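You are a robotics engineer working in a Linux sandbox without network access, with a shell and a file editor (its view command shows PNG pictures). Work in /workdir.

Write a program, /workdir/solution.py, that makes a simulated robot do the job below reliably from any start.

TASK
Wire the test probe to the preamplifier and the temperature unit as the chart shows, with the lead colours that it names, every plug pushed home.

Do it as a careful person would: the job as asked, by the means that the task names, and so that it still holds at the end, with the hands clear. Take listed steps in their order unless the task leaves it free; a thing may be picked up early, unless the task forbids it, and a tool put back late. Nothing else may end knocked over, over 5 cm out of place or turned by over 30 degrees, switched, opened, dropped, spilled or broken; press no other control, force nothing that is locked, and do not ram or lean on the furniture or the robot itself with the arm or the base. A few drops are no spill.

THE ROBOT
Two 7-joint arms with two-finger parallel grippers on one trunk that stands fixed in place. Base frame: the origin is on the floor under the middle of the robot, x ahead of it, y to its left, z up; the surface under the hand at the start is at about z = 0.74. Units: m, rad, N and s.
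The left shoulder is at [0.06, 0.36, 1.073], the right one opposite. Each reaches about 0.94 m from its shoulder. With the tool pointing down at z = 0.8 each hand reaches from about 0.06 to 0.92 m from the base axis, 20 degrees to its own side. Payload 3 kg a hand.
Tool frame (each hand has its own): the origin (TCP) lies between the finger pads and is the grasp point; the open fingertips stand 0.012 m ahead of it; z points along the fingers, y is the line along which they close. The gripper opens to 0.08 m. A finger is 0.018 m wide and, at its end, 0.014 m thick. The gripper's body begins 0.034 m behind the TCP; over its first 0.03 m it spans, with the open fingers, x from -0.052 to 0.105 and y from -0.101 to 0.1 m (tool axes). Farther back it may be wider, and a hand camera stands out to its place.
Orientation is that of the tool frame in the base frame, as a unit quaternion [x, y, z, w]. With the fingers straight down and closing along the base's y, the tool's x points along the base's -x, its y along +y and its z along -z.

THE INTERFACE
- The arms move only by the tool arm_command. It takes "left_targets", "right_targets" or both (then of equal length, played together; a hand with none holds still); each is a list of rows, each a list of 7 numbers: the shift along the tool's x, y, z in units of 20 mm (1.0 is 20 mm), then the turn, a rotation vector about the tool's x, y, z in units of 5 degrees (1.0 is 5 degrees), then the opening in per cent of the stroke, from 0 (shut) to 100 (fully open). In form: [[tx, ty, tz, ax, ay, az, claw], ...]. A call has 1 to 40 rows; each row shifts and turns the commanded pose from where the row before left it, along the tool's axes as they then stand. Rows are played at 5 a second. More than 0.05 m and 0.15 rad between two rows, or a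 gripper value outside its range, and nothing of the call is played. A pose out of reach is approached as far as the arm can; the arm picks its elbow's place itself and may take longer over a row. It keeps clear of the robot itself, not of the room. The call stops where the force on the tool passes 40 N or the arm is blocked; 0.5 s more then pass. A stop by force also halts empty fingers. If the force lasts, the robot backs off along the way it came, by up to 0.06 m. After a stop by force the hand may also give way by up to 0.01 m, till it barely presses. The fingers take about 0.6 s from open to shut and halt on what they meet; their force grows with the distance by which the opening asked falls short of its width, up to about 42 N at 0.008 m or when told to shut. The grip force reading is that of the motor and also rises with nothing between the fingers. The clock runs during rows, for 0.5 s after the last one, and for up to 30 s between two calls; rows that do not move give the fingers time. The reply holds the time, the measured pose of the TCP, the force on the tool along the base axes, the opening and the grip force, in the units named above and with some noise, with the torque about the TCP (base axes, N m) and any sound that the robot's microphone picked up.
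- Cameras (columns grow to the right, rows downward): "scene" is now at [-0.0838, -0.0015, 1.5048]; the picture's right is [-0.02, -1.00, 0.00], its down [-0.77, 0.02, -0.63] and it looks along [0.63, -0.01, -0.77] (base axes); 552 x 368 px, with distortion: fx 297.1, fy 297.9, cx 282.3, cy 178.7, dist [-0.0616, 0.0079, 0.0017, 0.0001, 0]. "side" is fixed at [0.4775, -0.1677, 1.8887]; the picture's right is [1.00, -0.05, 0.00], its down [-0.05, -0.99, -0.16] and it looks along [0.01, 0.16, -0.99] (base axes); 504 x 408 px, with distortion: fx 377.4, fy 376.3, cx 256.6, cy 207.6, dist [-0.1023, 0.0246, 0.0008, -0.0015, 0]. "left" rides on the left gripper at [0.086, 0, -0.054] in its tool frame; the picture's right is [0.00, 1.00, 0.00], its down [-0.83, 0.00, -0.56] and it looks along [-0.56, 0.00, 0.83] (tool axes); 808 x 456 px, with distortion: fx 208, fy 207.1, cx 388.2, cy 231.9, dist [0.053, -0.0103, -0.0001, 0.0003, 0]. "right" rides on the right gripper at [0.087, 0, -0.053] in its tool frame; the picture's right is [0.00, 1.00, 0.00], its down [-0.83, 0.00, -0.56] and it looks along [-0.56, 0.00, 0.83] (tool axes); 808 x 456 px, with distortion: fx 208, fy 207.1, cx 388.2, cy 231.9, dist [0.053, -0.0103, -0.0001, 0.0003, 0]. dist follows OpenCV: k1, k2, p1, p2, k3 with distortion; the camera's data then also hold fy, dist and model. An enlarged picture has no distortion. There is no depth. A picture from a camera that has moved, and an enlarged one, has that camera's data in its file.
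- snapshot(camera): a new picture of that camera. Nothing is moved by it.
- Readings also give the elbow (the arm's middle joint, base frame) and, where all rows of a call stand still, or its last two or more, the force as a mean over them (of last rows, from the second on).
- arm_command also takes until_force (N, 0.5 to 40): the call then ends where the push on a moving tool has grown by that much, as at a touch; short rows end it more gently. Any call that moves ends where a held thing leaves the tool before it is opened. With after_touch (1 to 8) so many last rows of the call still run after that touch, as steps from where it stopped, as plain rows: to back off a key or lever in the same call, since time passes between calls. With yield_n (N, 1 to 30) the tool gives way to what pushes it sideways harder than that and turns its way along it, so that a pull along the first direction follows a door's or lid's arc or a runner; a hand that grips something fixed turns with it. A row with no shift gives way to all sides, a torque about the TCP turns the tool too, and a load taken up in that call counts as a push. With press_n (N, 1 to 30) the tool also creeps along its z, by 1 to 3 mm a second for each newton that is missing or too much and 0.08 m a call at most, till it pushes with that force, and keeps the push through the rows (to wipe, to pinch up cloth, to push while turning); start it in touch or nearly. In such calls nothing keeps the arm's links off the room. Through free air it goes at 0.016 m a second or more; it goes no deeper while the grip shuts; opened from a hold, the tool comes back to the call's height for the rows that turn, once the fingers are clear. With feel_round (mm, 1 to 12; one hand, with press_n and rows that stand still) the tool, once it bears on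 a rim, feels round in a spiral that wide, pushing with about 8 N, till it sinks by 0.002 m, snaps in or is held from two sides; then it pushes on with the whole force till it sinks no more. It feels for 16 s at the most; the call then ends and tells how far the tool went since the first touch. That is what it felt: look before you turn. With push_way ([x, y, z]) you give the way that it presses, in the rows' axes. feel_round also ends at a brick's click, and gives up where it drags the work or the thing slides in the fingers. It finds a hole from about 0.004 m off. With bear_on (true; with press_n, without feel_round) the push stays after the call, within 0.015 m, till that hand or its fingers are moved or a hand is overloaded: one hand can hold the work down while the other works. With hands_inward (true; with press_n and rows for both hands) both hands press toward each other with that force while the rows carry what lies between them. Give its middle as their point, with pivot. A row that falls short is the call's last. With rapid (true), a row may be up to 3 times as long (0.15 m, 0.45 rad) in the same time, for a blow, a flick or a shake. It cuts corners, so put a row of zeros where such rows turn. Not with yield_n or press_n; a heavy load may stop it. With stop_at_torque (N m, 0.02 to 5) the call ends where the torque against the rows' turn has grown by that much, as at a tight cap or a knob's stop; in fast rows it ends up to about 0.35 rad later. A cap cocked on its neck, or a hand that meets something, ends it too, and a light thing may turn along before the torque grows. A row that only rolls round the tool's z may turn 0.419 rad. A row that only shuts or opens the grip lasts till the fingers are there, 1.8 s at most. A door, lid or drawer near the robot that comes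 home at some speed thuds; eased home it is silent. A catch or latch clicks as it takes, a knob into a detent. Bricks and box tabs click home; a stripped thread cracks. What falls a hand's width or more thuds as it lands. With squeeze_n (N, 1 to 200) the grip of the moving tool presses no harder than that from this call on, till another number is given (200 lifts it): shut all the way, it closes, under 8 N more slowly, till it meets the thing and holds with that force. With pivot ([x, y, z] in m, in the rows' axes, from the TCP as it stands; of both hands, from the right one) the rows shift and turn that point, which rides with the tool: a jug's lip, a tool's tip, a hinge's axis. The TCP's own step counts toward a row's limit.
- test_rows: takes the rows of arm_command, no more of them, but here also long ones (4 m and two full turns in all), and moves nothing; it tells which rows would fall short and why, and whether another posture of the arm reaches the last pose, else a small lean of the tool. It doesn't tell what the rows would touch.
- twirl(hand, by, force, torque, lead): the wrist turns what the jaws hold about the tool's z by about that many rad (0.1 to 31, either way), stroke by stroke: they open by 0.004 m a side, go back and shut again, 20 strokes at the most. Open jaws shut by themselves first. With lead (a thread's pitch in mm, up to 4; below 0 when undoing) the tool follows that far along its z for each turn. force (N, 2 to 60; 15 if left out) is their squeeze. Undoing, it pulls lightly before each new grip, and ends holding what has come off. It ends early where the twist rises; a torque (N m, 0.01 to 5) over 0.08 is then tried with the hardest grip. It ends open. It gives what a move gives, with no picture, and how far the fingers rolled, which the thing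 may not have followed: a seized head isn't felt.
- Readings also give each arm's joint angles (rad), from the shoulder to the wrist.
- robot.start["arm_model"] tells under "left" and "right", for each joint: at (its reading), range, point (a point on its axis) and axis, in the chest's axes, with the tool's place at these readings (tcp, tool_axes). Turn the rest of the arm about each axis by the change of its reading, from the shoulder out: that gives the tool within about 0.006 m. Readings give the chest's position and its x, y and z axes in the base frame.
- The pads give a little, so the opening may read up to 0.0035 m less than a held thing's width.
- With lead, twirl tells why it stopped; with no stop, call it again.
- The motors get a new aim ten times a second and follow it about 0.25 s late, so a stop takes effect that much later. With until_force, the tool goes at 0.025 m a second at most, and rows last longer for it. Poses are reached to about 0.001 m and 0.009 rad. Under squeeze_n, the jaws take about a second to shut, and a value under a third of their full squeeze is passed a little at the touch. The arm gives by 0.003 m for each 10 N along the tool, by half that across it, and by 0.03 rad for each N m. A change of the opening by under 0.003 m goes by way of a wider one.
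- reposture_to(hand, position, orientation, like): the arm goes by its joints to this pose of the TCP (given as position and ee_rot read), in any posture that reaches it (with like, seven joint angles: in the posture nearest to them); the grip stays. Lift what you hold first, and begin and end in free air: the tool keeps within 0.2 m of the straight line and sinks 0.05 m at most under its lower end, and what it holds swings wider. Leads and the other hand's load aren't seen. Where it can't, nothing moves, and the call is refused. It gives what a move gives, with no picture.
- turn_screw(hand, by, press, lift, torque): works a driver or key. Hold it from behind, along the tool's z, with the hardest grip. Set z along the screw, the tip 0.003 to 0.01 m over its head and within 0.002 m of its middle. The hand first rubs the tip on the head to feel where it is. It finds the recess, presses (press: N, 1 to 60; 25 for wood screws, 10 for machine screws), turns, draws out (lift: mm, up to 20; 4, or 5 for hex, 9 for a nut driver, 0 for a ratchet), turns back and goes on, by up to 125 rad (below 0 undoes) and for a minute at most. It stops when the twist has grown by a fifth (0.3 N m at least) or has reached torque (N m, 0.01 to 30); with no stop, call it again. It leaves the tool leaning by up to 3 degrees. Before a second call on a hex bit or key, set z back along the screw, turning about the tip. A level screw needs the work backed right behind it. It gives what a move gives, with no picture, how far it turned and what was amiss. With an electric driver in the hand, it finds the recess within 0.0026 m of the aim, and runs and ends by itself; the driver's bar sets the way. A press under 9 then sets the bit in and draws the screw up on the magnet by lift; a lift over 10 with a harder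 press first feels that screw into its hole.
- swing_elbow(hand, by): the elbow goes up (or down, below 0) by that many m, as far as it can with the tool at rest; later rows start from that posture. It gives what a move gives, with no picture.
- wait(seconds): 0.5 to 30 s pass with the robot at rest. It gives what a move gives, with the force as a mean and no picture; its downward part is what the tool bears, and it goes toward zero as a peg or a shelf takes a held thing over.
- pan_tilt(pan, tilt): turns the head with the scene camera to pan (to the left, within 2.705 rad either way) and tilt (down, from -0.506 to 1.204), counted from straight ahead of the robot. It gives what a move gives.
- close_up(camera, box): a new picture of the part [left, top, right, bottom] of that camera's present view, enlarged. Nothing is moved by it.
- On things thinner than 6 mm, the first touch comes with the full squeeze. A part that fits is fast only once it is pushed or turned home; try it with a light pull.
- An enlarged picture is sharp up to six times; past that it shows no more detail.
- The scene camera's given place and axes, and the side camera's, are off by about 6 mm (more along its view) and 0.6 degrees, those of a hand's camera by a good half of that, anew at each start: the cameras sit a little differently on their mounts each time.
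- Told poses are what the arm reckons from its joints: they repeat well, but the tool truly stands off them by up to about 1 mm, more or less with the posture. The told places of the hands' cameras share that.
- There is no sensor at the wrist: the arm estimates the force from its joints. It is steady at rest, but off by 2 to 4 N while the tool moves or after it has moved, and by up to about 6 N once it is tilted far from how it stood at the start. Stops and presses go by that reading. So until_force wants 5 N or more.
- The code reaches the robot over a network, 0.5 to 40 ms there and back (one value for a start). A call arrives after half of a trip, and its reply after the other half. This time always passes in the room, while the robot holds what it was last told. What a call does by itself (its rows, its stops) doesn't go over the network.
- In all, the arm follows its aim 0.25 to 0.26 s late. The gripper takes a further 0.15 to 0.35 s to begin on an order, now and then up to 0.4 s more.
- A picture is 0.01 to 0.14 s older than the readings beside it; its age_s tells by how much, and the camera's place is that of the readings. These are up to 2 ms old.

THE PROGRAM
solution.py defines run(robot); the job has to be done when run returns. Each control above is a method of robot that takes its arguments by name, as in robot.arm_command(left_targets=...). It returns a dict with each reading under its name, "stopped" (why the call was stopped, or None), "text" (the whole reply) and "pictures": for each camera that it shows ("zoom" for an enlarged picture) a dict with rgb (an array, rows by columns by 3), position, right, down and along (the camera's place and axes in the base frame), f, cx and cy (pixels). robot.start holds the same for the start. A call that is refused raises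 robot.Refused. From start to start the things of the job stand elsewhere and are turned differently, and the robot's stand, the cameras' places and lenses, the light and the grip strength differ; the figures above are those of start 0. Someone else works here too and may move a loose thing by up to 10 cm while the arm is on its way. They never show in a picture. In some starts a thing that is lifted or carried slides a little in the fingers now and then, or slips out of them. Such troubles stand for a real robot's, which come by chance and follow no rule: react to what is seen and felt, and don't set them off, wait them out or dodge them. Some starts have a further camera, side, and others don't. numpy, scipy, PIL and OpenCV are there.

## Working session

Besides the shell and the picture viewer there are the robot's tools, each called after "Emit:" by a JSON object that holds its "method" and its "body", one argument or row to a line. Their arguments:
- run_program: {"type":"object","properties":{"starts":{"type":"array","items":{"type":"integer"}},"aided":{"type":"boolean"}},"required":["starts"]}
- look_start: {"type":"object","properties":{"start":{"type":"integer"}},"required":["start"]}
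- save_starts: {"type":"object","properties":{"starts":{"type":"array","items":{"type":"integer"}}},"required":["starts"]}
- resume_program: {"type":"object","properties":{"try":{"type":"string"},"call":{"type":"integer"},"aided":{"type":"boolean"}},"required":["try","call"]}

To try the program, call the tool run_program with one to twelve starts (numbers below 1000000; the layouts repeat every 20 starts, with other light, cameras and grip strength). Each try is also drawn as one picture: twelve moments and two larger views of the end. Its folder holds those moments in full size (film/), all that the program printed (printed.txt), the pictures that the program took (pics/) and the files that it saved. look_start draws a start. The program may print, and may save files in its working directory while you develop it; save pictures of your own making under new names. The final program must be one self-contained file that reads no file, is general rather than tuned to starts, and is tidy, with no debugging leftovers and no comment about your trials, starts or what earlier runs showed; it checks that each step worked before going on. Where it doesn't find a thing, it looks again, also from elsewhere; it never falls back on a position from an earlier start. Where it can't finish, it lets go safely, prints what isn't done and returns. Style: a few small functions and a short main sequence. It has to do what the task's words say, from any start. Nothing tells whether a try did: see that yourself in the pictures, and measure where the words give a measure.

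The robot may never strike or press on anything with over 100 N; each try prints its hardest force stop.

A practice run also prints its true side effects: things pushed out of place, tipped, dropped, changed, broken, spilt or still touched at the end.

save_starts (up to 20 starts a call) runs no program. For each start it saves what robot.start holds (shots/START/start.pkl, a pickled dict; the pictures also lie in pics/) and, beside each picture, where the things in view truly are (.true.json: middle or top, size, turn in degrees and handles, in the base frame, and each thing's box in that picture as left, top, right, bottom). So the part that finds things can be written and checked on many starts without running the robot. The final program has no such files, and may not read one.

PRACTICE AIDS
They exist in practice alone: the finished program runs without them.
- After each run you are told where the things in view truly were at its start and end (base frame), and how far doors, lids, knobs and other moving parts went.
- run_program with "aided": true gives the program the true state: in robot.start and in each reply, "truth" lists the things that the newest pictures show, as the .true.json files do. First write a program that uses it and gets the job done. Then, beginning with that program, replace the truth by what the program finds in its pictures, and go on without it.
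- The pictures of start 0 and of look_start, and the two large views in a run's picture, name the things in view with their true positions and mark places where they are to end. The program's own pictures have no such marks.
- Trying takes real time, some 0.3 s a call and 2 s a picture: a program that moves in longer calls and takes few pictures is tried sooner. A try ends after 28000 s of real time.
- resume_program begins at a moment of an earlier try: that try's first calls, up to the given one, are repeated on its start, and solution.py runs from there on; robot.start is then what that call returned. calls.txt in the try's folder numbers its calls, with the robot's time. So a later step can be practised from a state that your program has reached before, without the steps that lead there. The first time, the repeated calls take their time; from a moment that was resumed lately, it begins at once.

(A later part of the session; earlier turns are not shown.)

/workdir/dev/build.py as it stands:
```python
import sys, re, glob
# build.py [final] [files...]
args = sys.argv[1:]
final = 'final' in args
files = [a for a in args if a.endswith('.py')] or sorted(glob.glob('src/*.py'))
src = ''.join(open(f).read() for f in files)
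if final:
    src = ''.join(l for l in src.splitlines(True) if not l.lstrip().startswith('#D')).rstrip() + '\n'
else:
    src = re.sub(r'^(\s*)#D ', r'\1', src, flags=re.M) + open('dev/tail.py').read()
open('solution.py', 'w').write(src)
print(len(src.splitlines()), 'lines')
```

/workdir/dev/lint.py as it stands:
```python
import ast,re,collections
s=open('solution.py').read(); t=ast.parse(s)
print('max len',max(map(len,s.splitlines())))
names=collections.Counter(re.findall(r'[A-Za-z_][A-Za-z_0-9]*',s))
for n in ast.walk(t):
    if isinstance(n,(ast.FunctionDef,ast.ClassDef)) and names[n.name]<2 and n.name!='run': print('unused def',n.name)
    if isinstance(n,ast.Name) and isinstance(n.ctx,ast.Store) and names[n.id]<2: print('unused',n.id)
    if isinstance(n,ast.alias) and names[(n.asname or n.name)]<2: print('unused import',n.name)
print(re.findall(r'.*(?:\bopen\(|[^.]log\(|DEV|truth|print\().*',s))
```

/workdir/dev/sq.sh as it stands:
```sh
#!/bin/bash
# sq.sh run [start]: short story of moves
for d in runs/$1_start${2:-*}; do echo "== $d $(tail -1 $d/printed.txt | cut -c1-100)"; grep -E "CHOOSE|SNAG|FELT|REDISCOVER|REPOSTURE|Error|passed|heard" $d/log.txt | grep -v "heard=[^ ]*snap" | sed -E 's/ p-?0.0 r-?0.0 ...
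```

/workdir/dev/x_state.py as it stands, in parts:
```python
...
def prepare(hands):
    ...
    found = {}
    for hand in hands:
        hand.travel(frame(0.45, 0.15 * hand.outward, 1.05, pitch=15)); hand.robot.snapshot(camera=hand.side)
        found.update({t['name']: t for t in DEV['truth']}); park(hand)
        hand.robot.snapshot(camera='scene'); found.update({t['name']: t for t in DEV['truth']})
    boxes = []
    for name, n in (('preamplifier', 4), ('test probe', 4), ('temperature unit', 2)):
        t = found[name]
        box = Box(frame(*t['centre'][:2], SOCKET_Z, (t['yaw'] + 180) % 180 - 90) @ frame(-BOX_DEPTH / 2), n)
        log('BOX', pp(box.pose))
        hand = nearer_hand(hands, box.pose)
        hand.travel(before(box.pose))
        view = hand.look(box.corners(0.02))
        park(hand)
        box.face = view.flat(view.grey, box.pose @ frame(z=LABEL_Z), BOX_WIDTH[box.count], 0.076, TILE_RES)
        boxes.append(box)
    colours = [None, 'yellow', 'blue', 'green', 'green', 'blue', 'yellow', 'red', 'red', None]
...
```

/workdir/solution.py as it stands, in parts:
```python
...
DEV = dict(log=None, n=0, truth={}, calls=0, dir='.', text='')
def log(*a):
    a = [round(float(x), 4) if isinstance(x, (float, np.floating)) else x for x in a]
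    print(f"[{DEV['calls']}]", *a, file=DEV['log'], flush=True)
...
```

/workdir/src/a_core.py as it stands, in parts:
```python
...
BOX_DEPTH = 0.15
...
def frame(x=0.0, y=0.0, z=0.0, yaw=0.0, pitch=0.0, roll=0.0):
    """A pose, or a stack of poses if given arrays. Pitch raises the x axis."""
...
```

```bash
cd /workdir && f=runs/063_start206/log.txt; c() { sed -E 's/ err=\[[^]]*\]//; s/stopped in row [0-9]+ \((left|right) hand\): //' | cut -c1-$1; }; awk -F'[][]' '$2>=134 && $2<=173' $f | c 175; echo ....; awk -F'[][]' '$2>=263 && $2<=294' $f | c 150; grep "^\[281\]" $f | cut -c150-
```

```text
[134]    t=892.0 l (0.5054 0.0979 0.9015 y-4.0 p23.0 r0.2) F=[-1.5 -0.9 -2.1] w=0.0144 q=[-1.7, -0.2, 2.3, 2.6, -0.3, 0.1, 0.8]  
[135] align 19 14 14 rms 0.0017 (0.5769 0.0205 0.7854 y-3.8 p-0.0 r0.0)
[136]    t=894.4 l (0.5294 0.0966 0.8703 y-10.5 p27.1 r13.4) F=[-0.1 -3.  -2.1] w=0.0144 q=[-1.6, -0.4, 2.2, 2.4, -0.5, 0.1, 1.0]  
[137]    t=897.8 l (0.5322 0.0976 0.8015 y-10.1 p27.2 r13.6) F=[-1.8 -1.5  0.3] w=0.0144 q=[-1.7, -0.7, 2.3, 2.4, -0.4, -0.0, 1.0]  
[138]    t=899.3 l (0.5318 0.0971 0.7934 y-10.1 p27.2 r13.6) F=[-0.1 -1.8 -2.4] w=0.0144 q=[-1.8, -0.7, 2.3, 2.4, -0.4, -0.0, 1.0]  
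[139] SIGHT (-0.0001 0.0000 -0.0012 y0.0 p8.0 r0.0) 1.2587 true in hand T[ 2.1 -0.  -1.8] y-22 tilt99
[139] STANCE (0.5537 0.0951 0.7955 y-8.8 p22.0 r13.0) 0.0052
[140]    t=900.5 l (0.5373 0.0967 0.7962 y-8.5 p22.0 r13.0) F=[-2.6 -3.3 -1.2] w=0.0144 q=[-1.9, -0.6, 2.5, 2.3, -0.4, 0.1, 0.9]  
[141]    t=901.2 l (0.5375 0.0965 0.7954 y-9.2 p22.0 r13.2) F=[-0.3 -3.2 -0.6] w=0.0144 q=[-1.9, -0.6, 2.5, 2.3, -0.4, 0.1, 0.9]  
[142]    t=902.3 l (0.5395 0.0959 0.7953 y-9.0 p22.0 r13.1) F=[-2.  -2.7 -3.6] w=0.0144 q=[-1.9, -0.6, 2.5, 2.3, -0.4, 0.1, 0.9]  
[142] push 14.2 0.0 [0. 0.] 
[143]    t=903.4 l (0.5412 0.0964 0.7955 y-9.0 p22.0 r13.1) F=[-2.3 -2.3 -1.2] w=0.0144 q=[-1.9, -0.6, 2.5, 2.3, -0.4, 0.1, 0.9]  
[143] push 12.6 0.3 [0.4 2.4] 
[144]    t=904.5 l (0.5433 0.0958 0.7951 y-9.0 p22.0 r13.1) F=[-1.1 -0.8 -0.8] w=0.0144 q=[-1.9, -0.6, 2.5, 2.3, -0.4, 0.1, 0.9]  
[144] push 10.4 -0.8 [2.  2.8] 
[145]    t=905.7 l (0.5449 0.0960 0.7952 y-9.0 p22.0 r13.1) F=[-1.6 -0.6 -0.6] w=0.0144 q=[-1.9, -0.6, 2.5, 2.3, -0.4, 0.1, 0.9]  
[145] push 8.8 -0.3 [2.1 3. ] 
[146]    t=906.8 l (0.5468 0.0963 0.7962 y-9.0 p22.0 r13.1) F=[ 0.5 -1.3 -0.8] w=0.0144 q=[-1.9, -0.6, 2.5, 2.3, -0.4, 0.1, 0.9]  
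[146] push 7.0 -2.4 [1.6 2.8] 
[147]    t=907.9 l (0.5478 0.0957 0.7961 y-9.1 p21.9 r13.1) F=[-4.2 -1.5 -0.2] w=0.0144 q=[-2.0, -0.6, 2.5, 2.3, -0.4, 0.1, 0.9]  
[147] push 5.9 2.3 [1.1 3.4] 
[148]    t=909.0 l (0.5479 0.0959 0.7962 y-9.2 p21.8 r13.2) F=[-8.6 -1.7 -0.6] w=0.0144 q=[-2.0, -0.6, 2.5, 2.3, -0.4, 0.1, 0.9]  
[148] push 5.8 6.7 [0.6 3. ] 
[149]    t=910.1 l (0.5480 0.0957 0.7963 y-9.3 p21.6 r13.4) F=[-12.8   0.4  -0.4] w=0.0144 q=[-2.0, -0.6, 2.5, 2.3, -0.4, 0.1, 0.9]  
[149] push 5.7 11.0 [2.4 3.2] 
[150]    t=911.3 l (0.5481 0.0957 0.7963 y-9.3 p21.5 r13.4) F=[-15.2   0.3   0.5] w=0.0144 q=[-2.0, -0.6, 2.5, 2.3, -0.4, 0.1, 0.9]  
[150] push 5.6 13.4 [2.1 4.1] 
[151]    t=912.4 l (0.5489 0.0961 0.7965 y-9.3 p21.6 r13.4) F=[-15.9  -1.2  -0.8] w=0.0144 q=[-2.0, -0.6, 2.5, 2.3, -0.4, 0.1, 0.9]  
[151] push 4.9 14.0 [0.6 2.8] 
[152]    t=913.5 l (0.5500 0.0959 0.7966 y-9.3 p21.6 r13.4) F=[-16.4  -0.3   1. ] w=0.0144 q=[-2.0, -0.6, 2.5, 2.3, -0.4, 0.1, 0.9]  
[152] push 3.7 14.5 [1.4 4.6] 
[153]    t=914.6 l (0.5515 0.0963 0.7975 y-9.1 p21.5 r13.3) F=[-16.6   0.7  -2.1] w=0.0144 q=[-2.0, -0.6, 2.5, 2.3, -0.4, 0.1, 0.9]  
[153] push 2.3 14.8 [2.4 1.5] 
[154]    t=915.7 l (0.5524 0.0966 0.7976 y-9.1 p21.6 r13.4) F=[-17.    0.3  -0.2] w=0.0144 q=[-2.0, -0.6, 2.5, 2.3, -0.4, 0.1, 0.9]  
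[154] push 1.4 15.2 [2.  3.4] 
[155]    t=916.9 l (0.5534 0.0968 0.7976 y-9.1 p21.6 r13.4) F=[-16.8  -0.5  -1.8] w=0.0144 q=[-2.0, -0.6, 2.5, 2.3, -0.4, 0.1, 0.9]  
[155] push 0.4 14.9 [1.2 1.8] 
[156]    t=918.0 l (0.5548 0.0971 0.7986 y-9.0 p21.6 r13.3) F=[-13.1  -0.9  -1.6] w=0.0146 q=[-2.0, -0.6, 2.5, 2.3, -0.4, 0.1, 0.9]  
[156] push -1.0 11.2 [1.1 2. ] 
[157]    t=919.1 l (0.5549 0.0972 0.7986 y-9.1 p21.5 r13.3) F=[-16.1  -1.2  -1.5] w=0.0146 q=[-2.0, -0.6, 2.5, 2.3, -0.4, 0.1, 0.9]  
[157] push -1.1 14.2 [0.6 2.1] 
[158]    t=920.2 l (0.5559 0.0973 0.7985 y-9.0 p21.4 r13.3) F=[-17.6  -1.7   0.4] w=0.0146 q=[-2.0, -0.6, 2.5, 2.3, -0.4, 0.1, 0.9]  
[158] push -2.0 15.6 [-0.  4.] 
[159]    t=921.3 l (0.5586 0.0978 0.7995 y-8.9 p21.6 r13.3) F=[-12.4  -0.3  -0.8] w=0.0146 q=[-2.0, -0.6, 2.5, 2.3, -0.4, 0.1, 0.9]  
[159] push -4.7 10.5 [1.7 2.8] 
[160]    t=922.5 l (0.5589 0.0978 0.7995 y-8.9 p21.6 r13.3) F=[-13.5   0.6  -0.4] w=0.0146 q=[-2.0, -0.6, 2.5, 2.3, -0.4, 0.1, 0.9]  
[160] push -5.0 11.7 [2.5 3.2] 
[161]    t=923.2 l (0.5586 0.0978 0.7996 y-8.9 p21.8 r13.2) F=[-4.3 -0.9 -2.5] w=0.0146 q=[-2.0, -0.6, 2.5, 2.3, -0.4, 0.1, 0.9]  
[161] RESEAT
[162]    t=924.5 l (0.5597 0.0969 0.8001 y-9.0 p22.3 r13.4) F=[-0.8 -3.3 -0.1] w=0.0265 q=[-2.0, -0.6, 2.5, 2.3, -0.4, 0.1, 0.9]  
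[163]    t=926.0 l (0.5499 0.0930 0.8725 y-9.0 p21.9 r13.1) F=[-1.9 -3.5 -2.4] w=0.0265 q=[-1.9, -0.4, 2.4, 2.3, -0.4, 0.3, 0.9]  
[165]    t=927.0 l (0.5076 0.1002 0.9033 y-3.6 p23.3 r0.3) F=[-0.4 -1.3 -0.2] w=0.0265 q=[-1.8, -0.2, 2.3, 2.5, -0.5, 0.1, 0.9]  
[166] align 19 18 17 rms 0.6127 (0.5833 0.0241 0.7850 y-7.4 p-0.0 r0.0)
[166] SEATED green (0.0090 0.0007 0.0000 y12.0 p-0.0 r0.0) 0.0159 T[-28.  -2. -36.] y-2 tilt93
[167]    t=928.6 l (0.5513 0.0967 0.8725 y-14.8 p27.1 r16.0) F=[-1.4 -0.9 -1.5] w=0.0265 q=[-1.8, -0.4, 2.3, 2.4, -0.6, 0.1, 1.0]  
[168]    t=932.4 l (0.5636 0.1009 0.7934 y-14.7 p27.3 r16.3) F=[-3.6 -2.9  1.6] w=0.0265 q=[-1.9, -0.7, 2.4, 2.3, -0.5, -0.0, 1.1]  
[169]    t=933.1 l (0.5632 0.1007 0.7936 y-14.9 p27.3 r16.1) F=[-5.1 -1.9  2.2] w=0.0265 q=[-1.9, -0.7, 2.4, 2.3, -0.5, -0.0, 1.1]  
[170]    t=934.7 l (0.5630 0.1003 0.7938 y-14.6 p27.1 r15.7) F=[-2.5 -1.4  3. ] w=0.0 q=[-1.9, -0.7, 2.4, 2.3, -0.5, -0.0, 1.1]  
[171]    t=936.2 l (0.5628 0.1001 0.7928 y-14.4 p27.2 r15.9) F=[-5.6 -1.6  1.4] w=0.026 q=[-1.9, -0.7, 2.4, 2.3, -0.5, -0.0, 1.1]  
[172]    t=938.5 l (0.5514 0.0974 0.8707 y-14.7 p26.9 r15.4) F=[-2.6 -3.3 -2.5] w=0.026 q=[-1.8, -0.4, 2.3, 2.4, -0.6, 0.1, 1.0]  
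[173] SNARE 1 [0, 0, 0, 0]
[173] SNARE -1 [0, 0, 0, 0]
[173] SNAG the fingers did not close on a plug in the socket
....
[263]    t=1103.9 l (0.5428 0.1048 0.8720 y-14.1 p27.1 r15.6) F=[-0.1 -3.3  0.9] w=0.0148 q=[-1.5, -0.6, 2.1, 2.5, 0.1, 0.1, 0.5]  
[264]    t=1107.3 l (0.5423 0.1037 0.8001 y-14.1 p27.2 r15.4) F=[-2.1 -1.6  0.3] w=0.0148 q=[-1.7, -0.7, 2.4, 2.4, 0.2, -0.1, 0.5]  
[265]    t=1108.8 l (0.5424 0.1038 0.7929 y-14.1 p27.2 r15.4) F=[-0.1 -2.2  0.2] w=0.0148 q=[-1.7, -0.7, 2.4, 2.4, 0.2, -0.1, 0.5]  
[266] SIGHT (-0.0000 0.0000 0.0015 y0.0 p1.0 r0.0) 1.0629 true in hand T[-1.5  0.   0.7] y176 tilt89
[266] STANCE (0.5639 0.1012 0.7922 y-14.5 p27.1 r15.8) 0.0031
[267]    t=1110.0 l (0.5477 0.1033 0.7915 y-14.1 p27.2 r15.4) F=[-2.4 -2.4  0.5] w=0.0148 q=[-1.7, -0.7, 2.4, 2.4, 0.2, -0.1, 0.5]  
[268]    t=1110.7 l (0.5470 0.1034 0.7926 y-14.2 p27.0 r16.0) F=[-0.3 -3.3 -0.6] w=0.0148 q=[-1.7, -0.7, 2.4, 2.4, 0.2, -0.1, 0.5]  
[269]    t=1111.8 l (0.5486 0.1028 0.7926 y-14.3 p27.0 r16.0) F=[-1.9 -2.6 -2.2] w=0.0148 q=[-1.7, -0.7, 2.4, 2.4, 0.2, -0.1, 0.5]  
[269] push 15.4 0.0 [0. 0.] 
[270]    t=1113.0 l (0.5507 0.1032 0.7924 y-14.3 p27.0 r16.0) F=[-2.6 -5.3 -0.3] w=0.0148 q=[-1.7, -0.7, 2.4, 2.4, 0.2, -0.1, 0.5]  
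[270] push 13.4 0.4 [-2.8  1.9] 
[271]    t=1114.1 l (0.5528 0.1025 0.7925 y-14.3 p27.0 r16.0) F=[-1.8 -4.5 -0.7] w=0.0148 q=[-1.7, -0.7, 2.4, 2.4, 0.2, -0.0, 0.5]  
[271] push 11.2 -0.3 [-1.9  1.5] 
[272]    t=1115.2 l (0.5549 0.1018 0.7932 y-14.3 p27.0 r16.0) F=[-1.9 -2.7  1.2] w=0.0148 q=[-1.8, -0.7, 2.4, 2.4, 0.2, -0.0, 0.5]  
[272] push 9.0 -0.0 [-0.1  3.4] 
[273]    t=1116.3 l (0.5567 0.1021 0.7932 y-14.3 p27.0 r16.0) F=[-0.9 -2.5  0.1] w=0.0148 q=[-1.8, -0.7, 2.4, 2.4, 0.2, -0.0, 0.5]  
[273] push 7.3 -1.0 [0.2 2.3] 
[274]    t=1117.4 l (0.5588 0.1016 0.7933 y-14.3 p27.0 r16.0) F=[-2.  -2.4 -0.1] w=0.0148 q=[-1.8, -0.7, 2.4, 2.3, 0.2, -0.0, 0.5]  
[274] push 5.1 0.1 [0.2 2.1] 
[275]    t=1118.5 l (0.5606 0.1012 0.7936 y-14.3 p27.0 r16.0) F=[-3.1 -2.4  1.5] w=0.0148 q=[-1.8, -0.7, 2.4, 2.3, 0.2, -0.0, 0.5]  
[275] push 3.3 1.2 [0.  3.7] 
[276]    t=1119.7 l (0.5614 0.1006 0.7936 y-14.4 p26.8 r16.1) F=[-3.7 -4.9 -1.8] w=0.0148 q=[-1.8, -0.7, 2.4, 2.3, 0.2, -0.0, 0.5]  
[276] push 2.4 1.5 [-2.5  0.4] 
[277]    t=1120.8 l (0.5622 0.0997 0.7934 y-14.5 p26.6 r16.1) F=[-8.6 -2.1 -1.3] w=0.0148 q=[-1.8, -0.7, 2.4, 2.3, 0.2, -0.0, 0.5]  
[277] push 1.5 6.7 [-0.3  0.9] 
[278]    t=1121.9 l (0.5639 0.0999 0.7931 y-14.4 p26.6 r16.4) F=[-8.1 -2.8 -1. ] w=0.0148 q=[-1.8, -0.8, 2.4, 2.3, 0.2, -0.0, 0.5]  
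[278] push -0.2 6.1 [-1.   1.2] 
[279]    t=1123.0 l (0.5641 0.0999 0.7931 y-14.3 p26.7 r16.4) F=[-9.5 -3.  -1.9] w=0.0148 q=[-1.8, -0.8, 2.4, 2.3, 0.2, -0.0, 0.5]  
[279] push -0.4 7.5 [-1.3  0.3] 
[280]    t=1124.2 l (0.5641 0.0999 0.7931 y-14.3 p26.7 r16.4) F=[-10.1  -3.9  -2. ] w=0.0148 q=[-1.8, -0.8, 2.4, 2.3, 0.2, -0.0, 0.5]  
[280] push -0.4 8.0 [-2.3  0.2] 
[281]    t=1125.2 l (0.5670 0.1009 0.7942 y-13.8 p26.5 r16.9) F=[-3.7 -1.9  1.5] w=0.0148 q=[-1.8, -0.8, 2.4, 2.3, 0.2, 0.0, 0.5] the force on the too
[282]    t=1125.9 l (0.5628 0.1001 0.7927 y-14.2 p26.6 r16.8) F=[ 0.2 -1.  -1.2] w=0.0148 q=[-1.8, -0.8, 2.4, 2.3, 0.2, -0.0, 0.5]  
[282] RESEAT
[283]    t=1127.2 l (0.5633 0.1001 0.7932 y-14.2 p26.6 r16.8) F=[-0.8 -2.6 -1.4] w=0.0257 q=[-1.8, -0.8, 2.4, 2.3, 0.2, -0.0, 0.5]  
[284]    t=1128.7 l (0.5512 0.0959 0.8707 y-14.5 p26.5 r16.9) F=[-1.7 -3.9 -1.4] w=0.0257 q=[-1.5, -0.6, 2.1, 2.4, 0.1, 0.1, 0.5]  
[286]    t=1129.8 l (0.5181 0.1084 0.9037 y-7.1 p23.2 r-0.3) F=[-0.3 -2.8 -1.6] w=0.0257 q=[-1.6, -0.2, 2.2, 2.6, 0.2, 0.1, 0.3]  
[287] align 19 18 17 rms 0.5916 (0.5861 0.0285 0.7851 y-9.0 p-0.0 r0.0)
[287] SEATED green (0.0085 0.0020 0.0000 y3.6 p-0.0 r0.0) 0.0292 T[-13.6  -4.1 -37.1] y-21 tilt90
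[288]    t=1131.4 l (0.5548 0.1001 0.8729 y-18.3 p26.7 r20.5) F=[-1.7 -3.7  2.7] w=0.0257 q=[-1.5, -0.6, 2.1, 2.4, 0.1, 0.1, 0.4]  
[289]    t=1135.2 l (0.5679 0.1049 0.7929 y-18.2 p26.8 r20.5) F=[-0.8 -2.4 -1.5] w=0.0257 q=[-1.7, -0.8, 2.3, 2.3, 0.2, -0.0, 0.5]  
[290]    t=1136.0 l (0.5680 0.1051 0.7931 y-18.1 p26.4 r20.3) F=[-1.2 -1.  -0.6] w=0.0257 q=[-1.7, -0.8, 2.3, 2.3, 0.2, -0.0, 0.5]  
[291]    t=1137.5 l (0.5677 0.1051 0.7929 y-17.9 p26.7 r20.0) F=[-2.5 -3.   0.6] w=0.0 q=[-1.7, -0.8, 2.3, 2.3, 0.2, -0.0, 0.5]  
[292]    t=1139.0 l (0.5681 0.1053 0.7932 y-18.2 p26.3 r20.2) F=[ 0.4 -3.7  1.4] w=0.026 q=[-1.7, -0.8, 2.3, 2.3, 0.2, -0.0, 0.5]  
[293]    t=1140.5 l (0.5551 0.1005 0.8718 y-18.2 p26.3 r19.9) F=[ 0.2 -0.4 -2.2] w=0.026 q=[-1.5, -0.6, 2.1, 2.4, 0.1, 0.1, 0.4]  
[294] SNARE 1 [0, 0, 0, 0]
[294] SNARE -1 [0, 0, 0, 0]
[294] SNAG the fingers did not close on a plug in the socket
ped in row 3 (left hand): the force on the tool passed its limit at 40 N (the readings 
```

```bash
cd /workdir && grep BOX runs/063_start206/log.txt | cut -c1-90; grep -m3 "align 4 4" runs/061_start206/log.txt | cut -c1-100; python3 - <<'EOF'
from dev.sub import sub
sub('dev/x_state.py', [("frame(-BOX_DEPTH / 2)", "frame(-0.0703 if name == 'test probe' else -BOX_DEPTH / 2)")])
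EOF
python3 dev/build.py src/*.py dev/x_state.py
```

```text
[25] BOX (0.5650 0.2757 0.7850 y1.0 p-0.0 r0.0)
[30] BOX (0.5762 0.0182 0.7850 y-4.0 p-0.0 r0.0)
[35] BOX (0.6271 -0.2006 0.7850 y-19.0 p-0.0 r0.0)
[31] align 4 4 4 rms 0.0049 (0.5645 0.2756 0.7853 y1.2 p-0.0 r0.0)
[36] align 4 4 4 rms 0.0078 (0.5815 0.0174 0.7855 y-3.5 p-0.0 r0.0)
1474 lines
```

Emit:
{"method": "resume_program", "body": {
  "try": "060_start206",
  "call": 417,
  "aided": true
}}

```text
start 206: the program ran to its end; ended at 1950 s after 740 calls; force stops 0; side effects: none; picture: runs/064_start206/film.png
truly, at the start (base frame, m): blue lead middle [0.379, 0.308, 0.743]; blue plug middle [0.49, 0.402, 0.748], turned -77.0 degrees; blue plug middle [0.52, 0.274, 0.748], turned -77.0 degrees; red lead middle [0.382, 0.103, 0.743]; red plug middle [0.501, 0.187, 0.748], turned -82.0 degrees; red plug middle [0.52, 0.056, 0.748], turned -82.0 degrees; yellow lead middle [0.324, 0.011, 0.744]; yellow plug middle [0.439, 0.099, 0.748], turned -78.0 degrees; yellow plug middle [0.464, -0.029, 0.748], turned -79.0 degrees; green lead middle [0.306, -0.263, 0.743]; green plug middle [0.42, -0.174, 0.748], turned -79.0 degrees; green plug middle [0.446, -0.303, 0.748], turned -79.0 degrees; temperature unit middle [0.698, -0.225, 0.793], turned -109.0 degrees; test probe middle [0.651, 0.013, 0.88], turned -94.0 degrees; preamplifier middle [0.639, 0.277, 0.793], turned -89.0 degrees; wiring chart middle [0.844, 0.294, 0.903], turned -91.0 degrees
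truly, at the end (base frame, m): blue lead middle [0.467, 0.129, 0.774]; blue plug middle [0.574, 0.049, 0.785], turned 84.0 degrees; blue plug middle [0.55, 0.25, 0.785], turned -88.0 degrees; red lead middle [0.471, -0.115, 0.758]; red plug middle [0.562, -0.05, 0.785], turned -96.0 degrees; red plug middle [0.624, -0.162, 0.785], turned -109.0 degrees; yellow lead middle [0.453, 0.152, 0.757]; yellow plug middle [0.549, 0.3, 0.785], turned -88.0 degrees; yellow plug middle [0.568, 0.0, 0.785], turned -97.0 degrees; green lead middle [0.5, 0.155, 0.777]; green plug middle [0.579, 0.099, 0.786], turned -90.0 degrees; green plug middle [0.55, 0.2, 0.786], turned -93.0 degrees; preamplifier middle [0.64, 0.277, 0.793], turned -89.0 degrees
wired 16 moves 7 snags
```

```bash
cd /workdir && W=150 dev/sq.sh 064 | grep -v REPO; f=runs/064_start206/log.txt; grep "align\|SIGHT\|SEATED\|RESEAT" $f | grep -v "0.27[0-9][0-9] 0.78" | cut -c1-110
```

```text
== runs/064_start206 wired 16 moves 7 snags
[62] CHOOSE -7.645 left cable0.065 green (0.403 0.270 0.742 y-37.4) None
[76] SNAG the lead is caught
[92] CHOOSE -5.868 left cable0.085 green (0.381 0.278 y-39.3) None
[106] SNAG the lead is caught
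[120] CHOOSE -4.437 left LONG green (0.455 0.243 y-12.0) skew -30 clutter 0.012 (0.586 0.092)
[147] FELT orce: 0.0
[160]    t=938.7 l (0.421 0.428 1.102 y-0.2) w=0.08  heard=pop
[174] CHOOSE 2.525 right cable0.065 yellow (0.397 -0.042 0.742 y-7.0) clutter 0.003 None
[210] CHOOSE 0.940 right plug yellow (0.494 -0.229 y11.0) (0.580 -0.007)
[266] CHOOSE -5.431 left plug yellow (0.429 0.199 y101.7) skew -45 clutter 0.040 (0.564 0.300)
[273] SNAG another lead is in the way of the fingers
[289] CHOOSE -4.625 left cable0.095 yellow (0.411 0.121 y31.8) None
[296] SNAG the cable is no longer there
[310] CHOOSE -2.954 left RESTART yellow (0.565 -0.002) clutter 0.117 (0.580 -0.004 0.783 y-5.6)
[318]    t=1223.3 l (0.535 -0.001 0.792 y-5.3 p23.2 r-0.2) w=0.014  heard=pop
[365] CHOOSE -3.126 left cable0.065 yellow (0.406 0.220 0.742 y39.8) None
[396] CHOOSE -6.458 left plug yellow (0.442 0.176 y42.8) skew -15 (0.564 0.300)
[453] SNAG the fingers did not close on a plug in the socket
[469] CHOOSE -3.007 left RESTART green (0.575 0.096 0.785 y-5.4 p-0.0 r10.0) clutter 0.067 (0.590 0.094)
[477]    t=1491.2 l (0.539 0.098 0.792 y-10.6 p27.9 r11.2) w=0.014  heard=pop
[521] CHOOSE 0.492 left RESTART green (0.575 0.096 0.785 y-5.3 p-0.0 r10.0) clutter 0.067 (0.590 0.094)
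[529]    t=1596.0 l (0.540 0.097 0.792 y-10.9 p27.3 r11.3) w=0.014  heard=pop
[568] SNAG the left arm did not arrive (stopped in row 9 (left hand): force
[594] CHOOSE 3.993 left RESTART green (0.579 0.098 0.784 y-6.4 p-0.0 r10.0) clutter 0.101 (0.594 0.096)
[602] SNAG the left arm did not arrive (stopped in row 9 (left hand): force
[628] CHOOSE 7.493 left RESTART green (0.580 0.097 0.784 y-6.6 p-0.0 r10.0) clutter 0.101 (0.594 0.096)
[657] FELT joints allow a turn about the tool's z of: [5.061, -2.443]
heard: snap
[681] CHOOSE -1.087 left plug green (0.378 0.374 y50.7) skew 45 (0.565 0.201)
[134] align 19 15 15 rms 0.0658 (0.5818 0.0175 0.7849 y-3.9 p-0.0 r0.0)
[138] SIGHT (-0.0002 0.0000 0.0023 y0.0 p-11.0 r0.0) 0.6339 true in hand T[ 4.   0.1 -1.1] y-12 tilt97
[229] align 19 16 16 rms 0.0693 (0.5825 0.0205 0.7838 y-5.6 p-0.0 r0.0)
[233] SIGHT (-0.0000 0.0000 0.0003 y0.0 p-1.0 r0.0) 1.3565 true in hand T[0.6 0.1 0.4] y-1 tilt87
[313] align 19 17 17 rms 0.0001 (0.5830 0.0202 0.7850 y-5.4 p-0.0 r0.0)
[313] SEATED yellow (0.0018 -0.0005 0.0000 y0.4 p-0.0 r0.0) 0.3837 T[0.2 0.4 1. ] y-1 tilt89
[326] align 19 14 14 rms 0.0011 (0.5832 0.0202 0.7853 y-5.4 p-0.0 r0.0)
[330] SIGHT (-0.0000 0.0000 0.0013 y0.0 p-2.0 r0.0) 1.2907 true in hand T[1.7 0.5 0.6] y-1 tilt88
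[414] SIGHT (-0.0000 0.0000 0.0008 y0.0 p-3.0 r0.0) 1.1096 true in hand T[0.6 1.1 0. ] y1 tilt86
[440] SEATED yellow (0.0001 -0.0006 0.0000 y0.6 p-0.0 r0.0) 0.3465 T[-0.6 -0.3 -0.8] y1 tilt89
[440] SEATED blue (-0.0004 -0.0008 0.0000 y0.2 p-0.0 r0.0) 0.3612 T[-0.4 -0.3 -0.8] y0 tilt90
[440] SEATED green (0.0035 -0.0023 0.0000 y-0.8 p-0.0 r0.0) 0.0003 T[-17.1   9.  -37.8] y57 tilt90
[443] SEATED green (-0.0014 -0.0010 0.0000 y0.7 p-0.0 r0.0) 0.015 T[-17.    8.5 -37.1] y57 tilt90
[446] SEATED green (-0.0011 -0.0026 0.0000 y14.2 p-0.0 r0.0) 0.0133 T[-16.7   8.4 -37.2] y57 tilt90
[472] align 19 16 16 rms 0.0629 (0.5841 0.0202 0.7849 y-5.3 p-0.0 r0.0)
[472] SEATED green (-0.0026 -0.0012 0.0000 y7.4 p-0.0 r0.0) 0.3218 T[-2.1 -0.4 -0.9] y-7 tilt92
[485] align 19 13 13 rms 0.0696 (0.5840 0.0202 0.7850 y-5.3 p-0.0 r0.0)
[489] SIGHT (-0.0000 0.0000 -0.0000 y0.0 p2.0 r0.0) 0.7039 true in hand T[ 0.6  0.5 -0.7] y-6 tilt92
[524] align 19 16 16 rms 0.0959 (0.5841 0.0201 0.7849 y-5.2 p-0.0 r0.0)
[524] SEATED green (0.0003 -0.0005 0.0000 y-0.5 p-0.0 r0.0) 0.2944 T[-0.   0.8  0.1] y-6 tilt91
[537] align 19 13 13 rms 0.1105 (0.5845 0.0206 0.7847 y-5.3 p-0.0 r0.0)
[541] SIGHT (-0.0003 0.0000 0.0005 y0.0 p-12.0 r0.0) 0.8559 true in hand T[ 1.1  0.1 -2.3] y-7 tilt92
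[558] RESEAT
[563] align 19 15 15 rms 0.0012 (0.5863 0.0219 0.7847 y-6.4 p-0.0 r0.0)
[563] SEATED green (-0.0040 -0.0005 0.0000 y0.8 p-0.0 r0.0) 0.4321 T[-3.7 -0.5 -0.7] y-7 tilt92
[597] align 19 16 16 rms 0.0635 (0.5863 0.0217 0.7849 y-6.6 p-0.0 r0.0)
[597] SEATED green (-0.0058 -0.0004 0.0000 y-0.8 p-0.0 r0.0) 0.3392 T[-4.1  0.6 -1.9] y-16 tilt94
[631] align 19 16 16 rms 0.0846 (0.5864 0.0214 0.7848 y-6.5 p-0.0 r0.0)
[631] SEATED green (-0.0055 -0.0004 0.0000 y-0.2 p-0.0 r0.0) 0.4312 T[-4.1  0.9 -1.8] y-17 tilt94
[644] align 19 17 17 rms 0.0616 (0.5866 0.0222 0.7848 y-6.4 p-0.0 r0.0)
[648] SIGHT (-0.0000 0.0000 -0.0006 y0.0 p5.0 r0.0) 0.9772 true in hand T[ 2.3 -0.  -0.5] y-16 tilt94
[699] SIGHT (-0.0000 0.0000 -0.0007 y0.0 p-2.0 r0.0) 0.949 true in hand T[-3.8  0.5  0. ] y-4 tilt87
[728] SEATED yellow (-0.0006 -0.0009 0.0000 y1.8 p-0.0 r0.0) 0.3466 T[-1.  -0.7 -0.2] y1 tilt90
[728] SEATED blue (-0.0005 -0.0010 0.0000 y0.6 p-0.0 r0.0) 0.3635 T[-0.9 -0.7 -0.2] y1 tilt90
[728] SEATED green (0.0011 -0.0016 0.0000 y0.4 p-0.0 r0.0) 0.3546 T[-1.9 -0.7  0.8] y-4 tilt87
[733] align 19 17 17 rms 0.0003 (0.5858 0.0221 0.7849 y-6.8 p-0.0 r0.0)
[733] SEATED green (0.0011 0.0006 0.0000 y-0.2 p-0.0 r0.0) 0.4514 T[-0.8  0.5  1.1] y7 tilt88
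[733] SEATED blue (0.0002 -0.0002 0.0000 y0.5 p-0.0 r0.0) 0.3035 T[0.1 0.3 0.1] y-179 tilt91
[733] SEATED yellow (0.0007 -0.0003 0.0000 y-0.5 p-0.0 r0.0) 0.3818 T[-0.1  0.9  0.1] y-0 tilt91
[733] SEATED red (0.0009 -0.0009 0.0000 y-0.3 p-0.0 r0.0) 0.4525 T[-0.1  0.6  0.1] y1 tilt91
[738] align 13 13 13 rms 0.0 (0.6271 -0.2006 0.7850 y-19.1 p-0.0 r0.0)
[738] SEATED red (-0.0021 0.0005 0.0000 y-0.2 p-0.0 r0.0) 0.4728 T[-0.5  0.5  0. ] y0 tilt91
```

```bash
cd /workdir && cp -r src dev/src_v14 && python3 dev/build.py final && python3 dev/lint.py; cp solution.py dev/sol065.py; grep -c "log(\|#D\|DEV\|open(" solution.py
```

```text
1344 lines
max len 120
['        print("Not done:", snag)']
2
```

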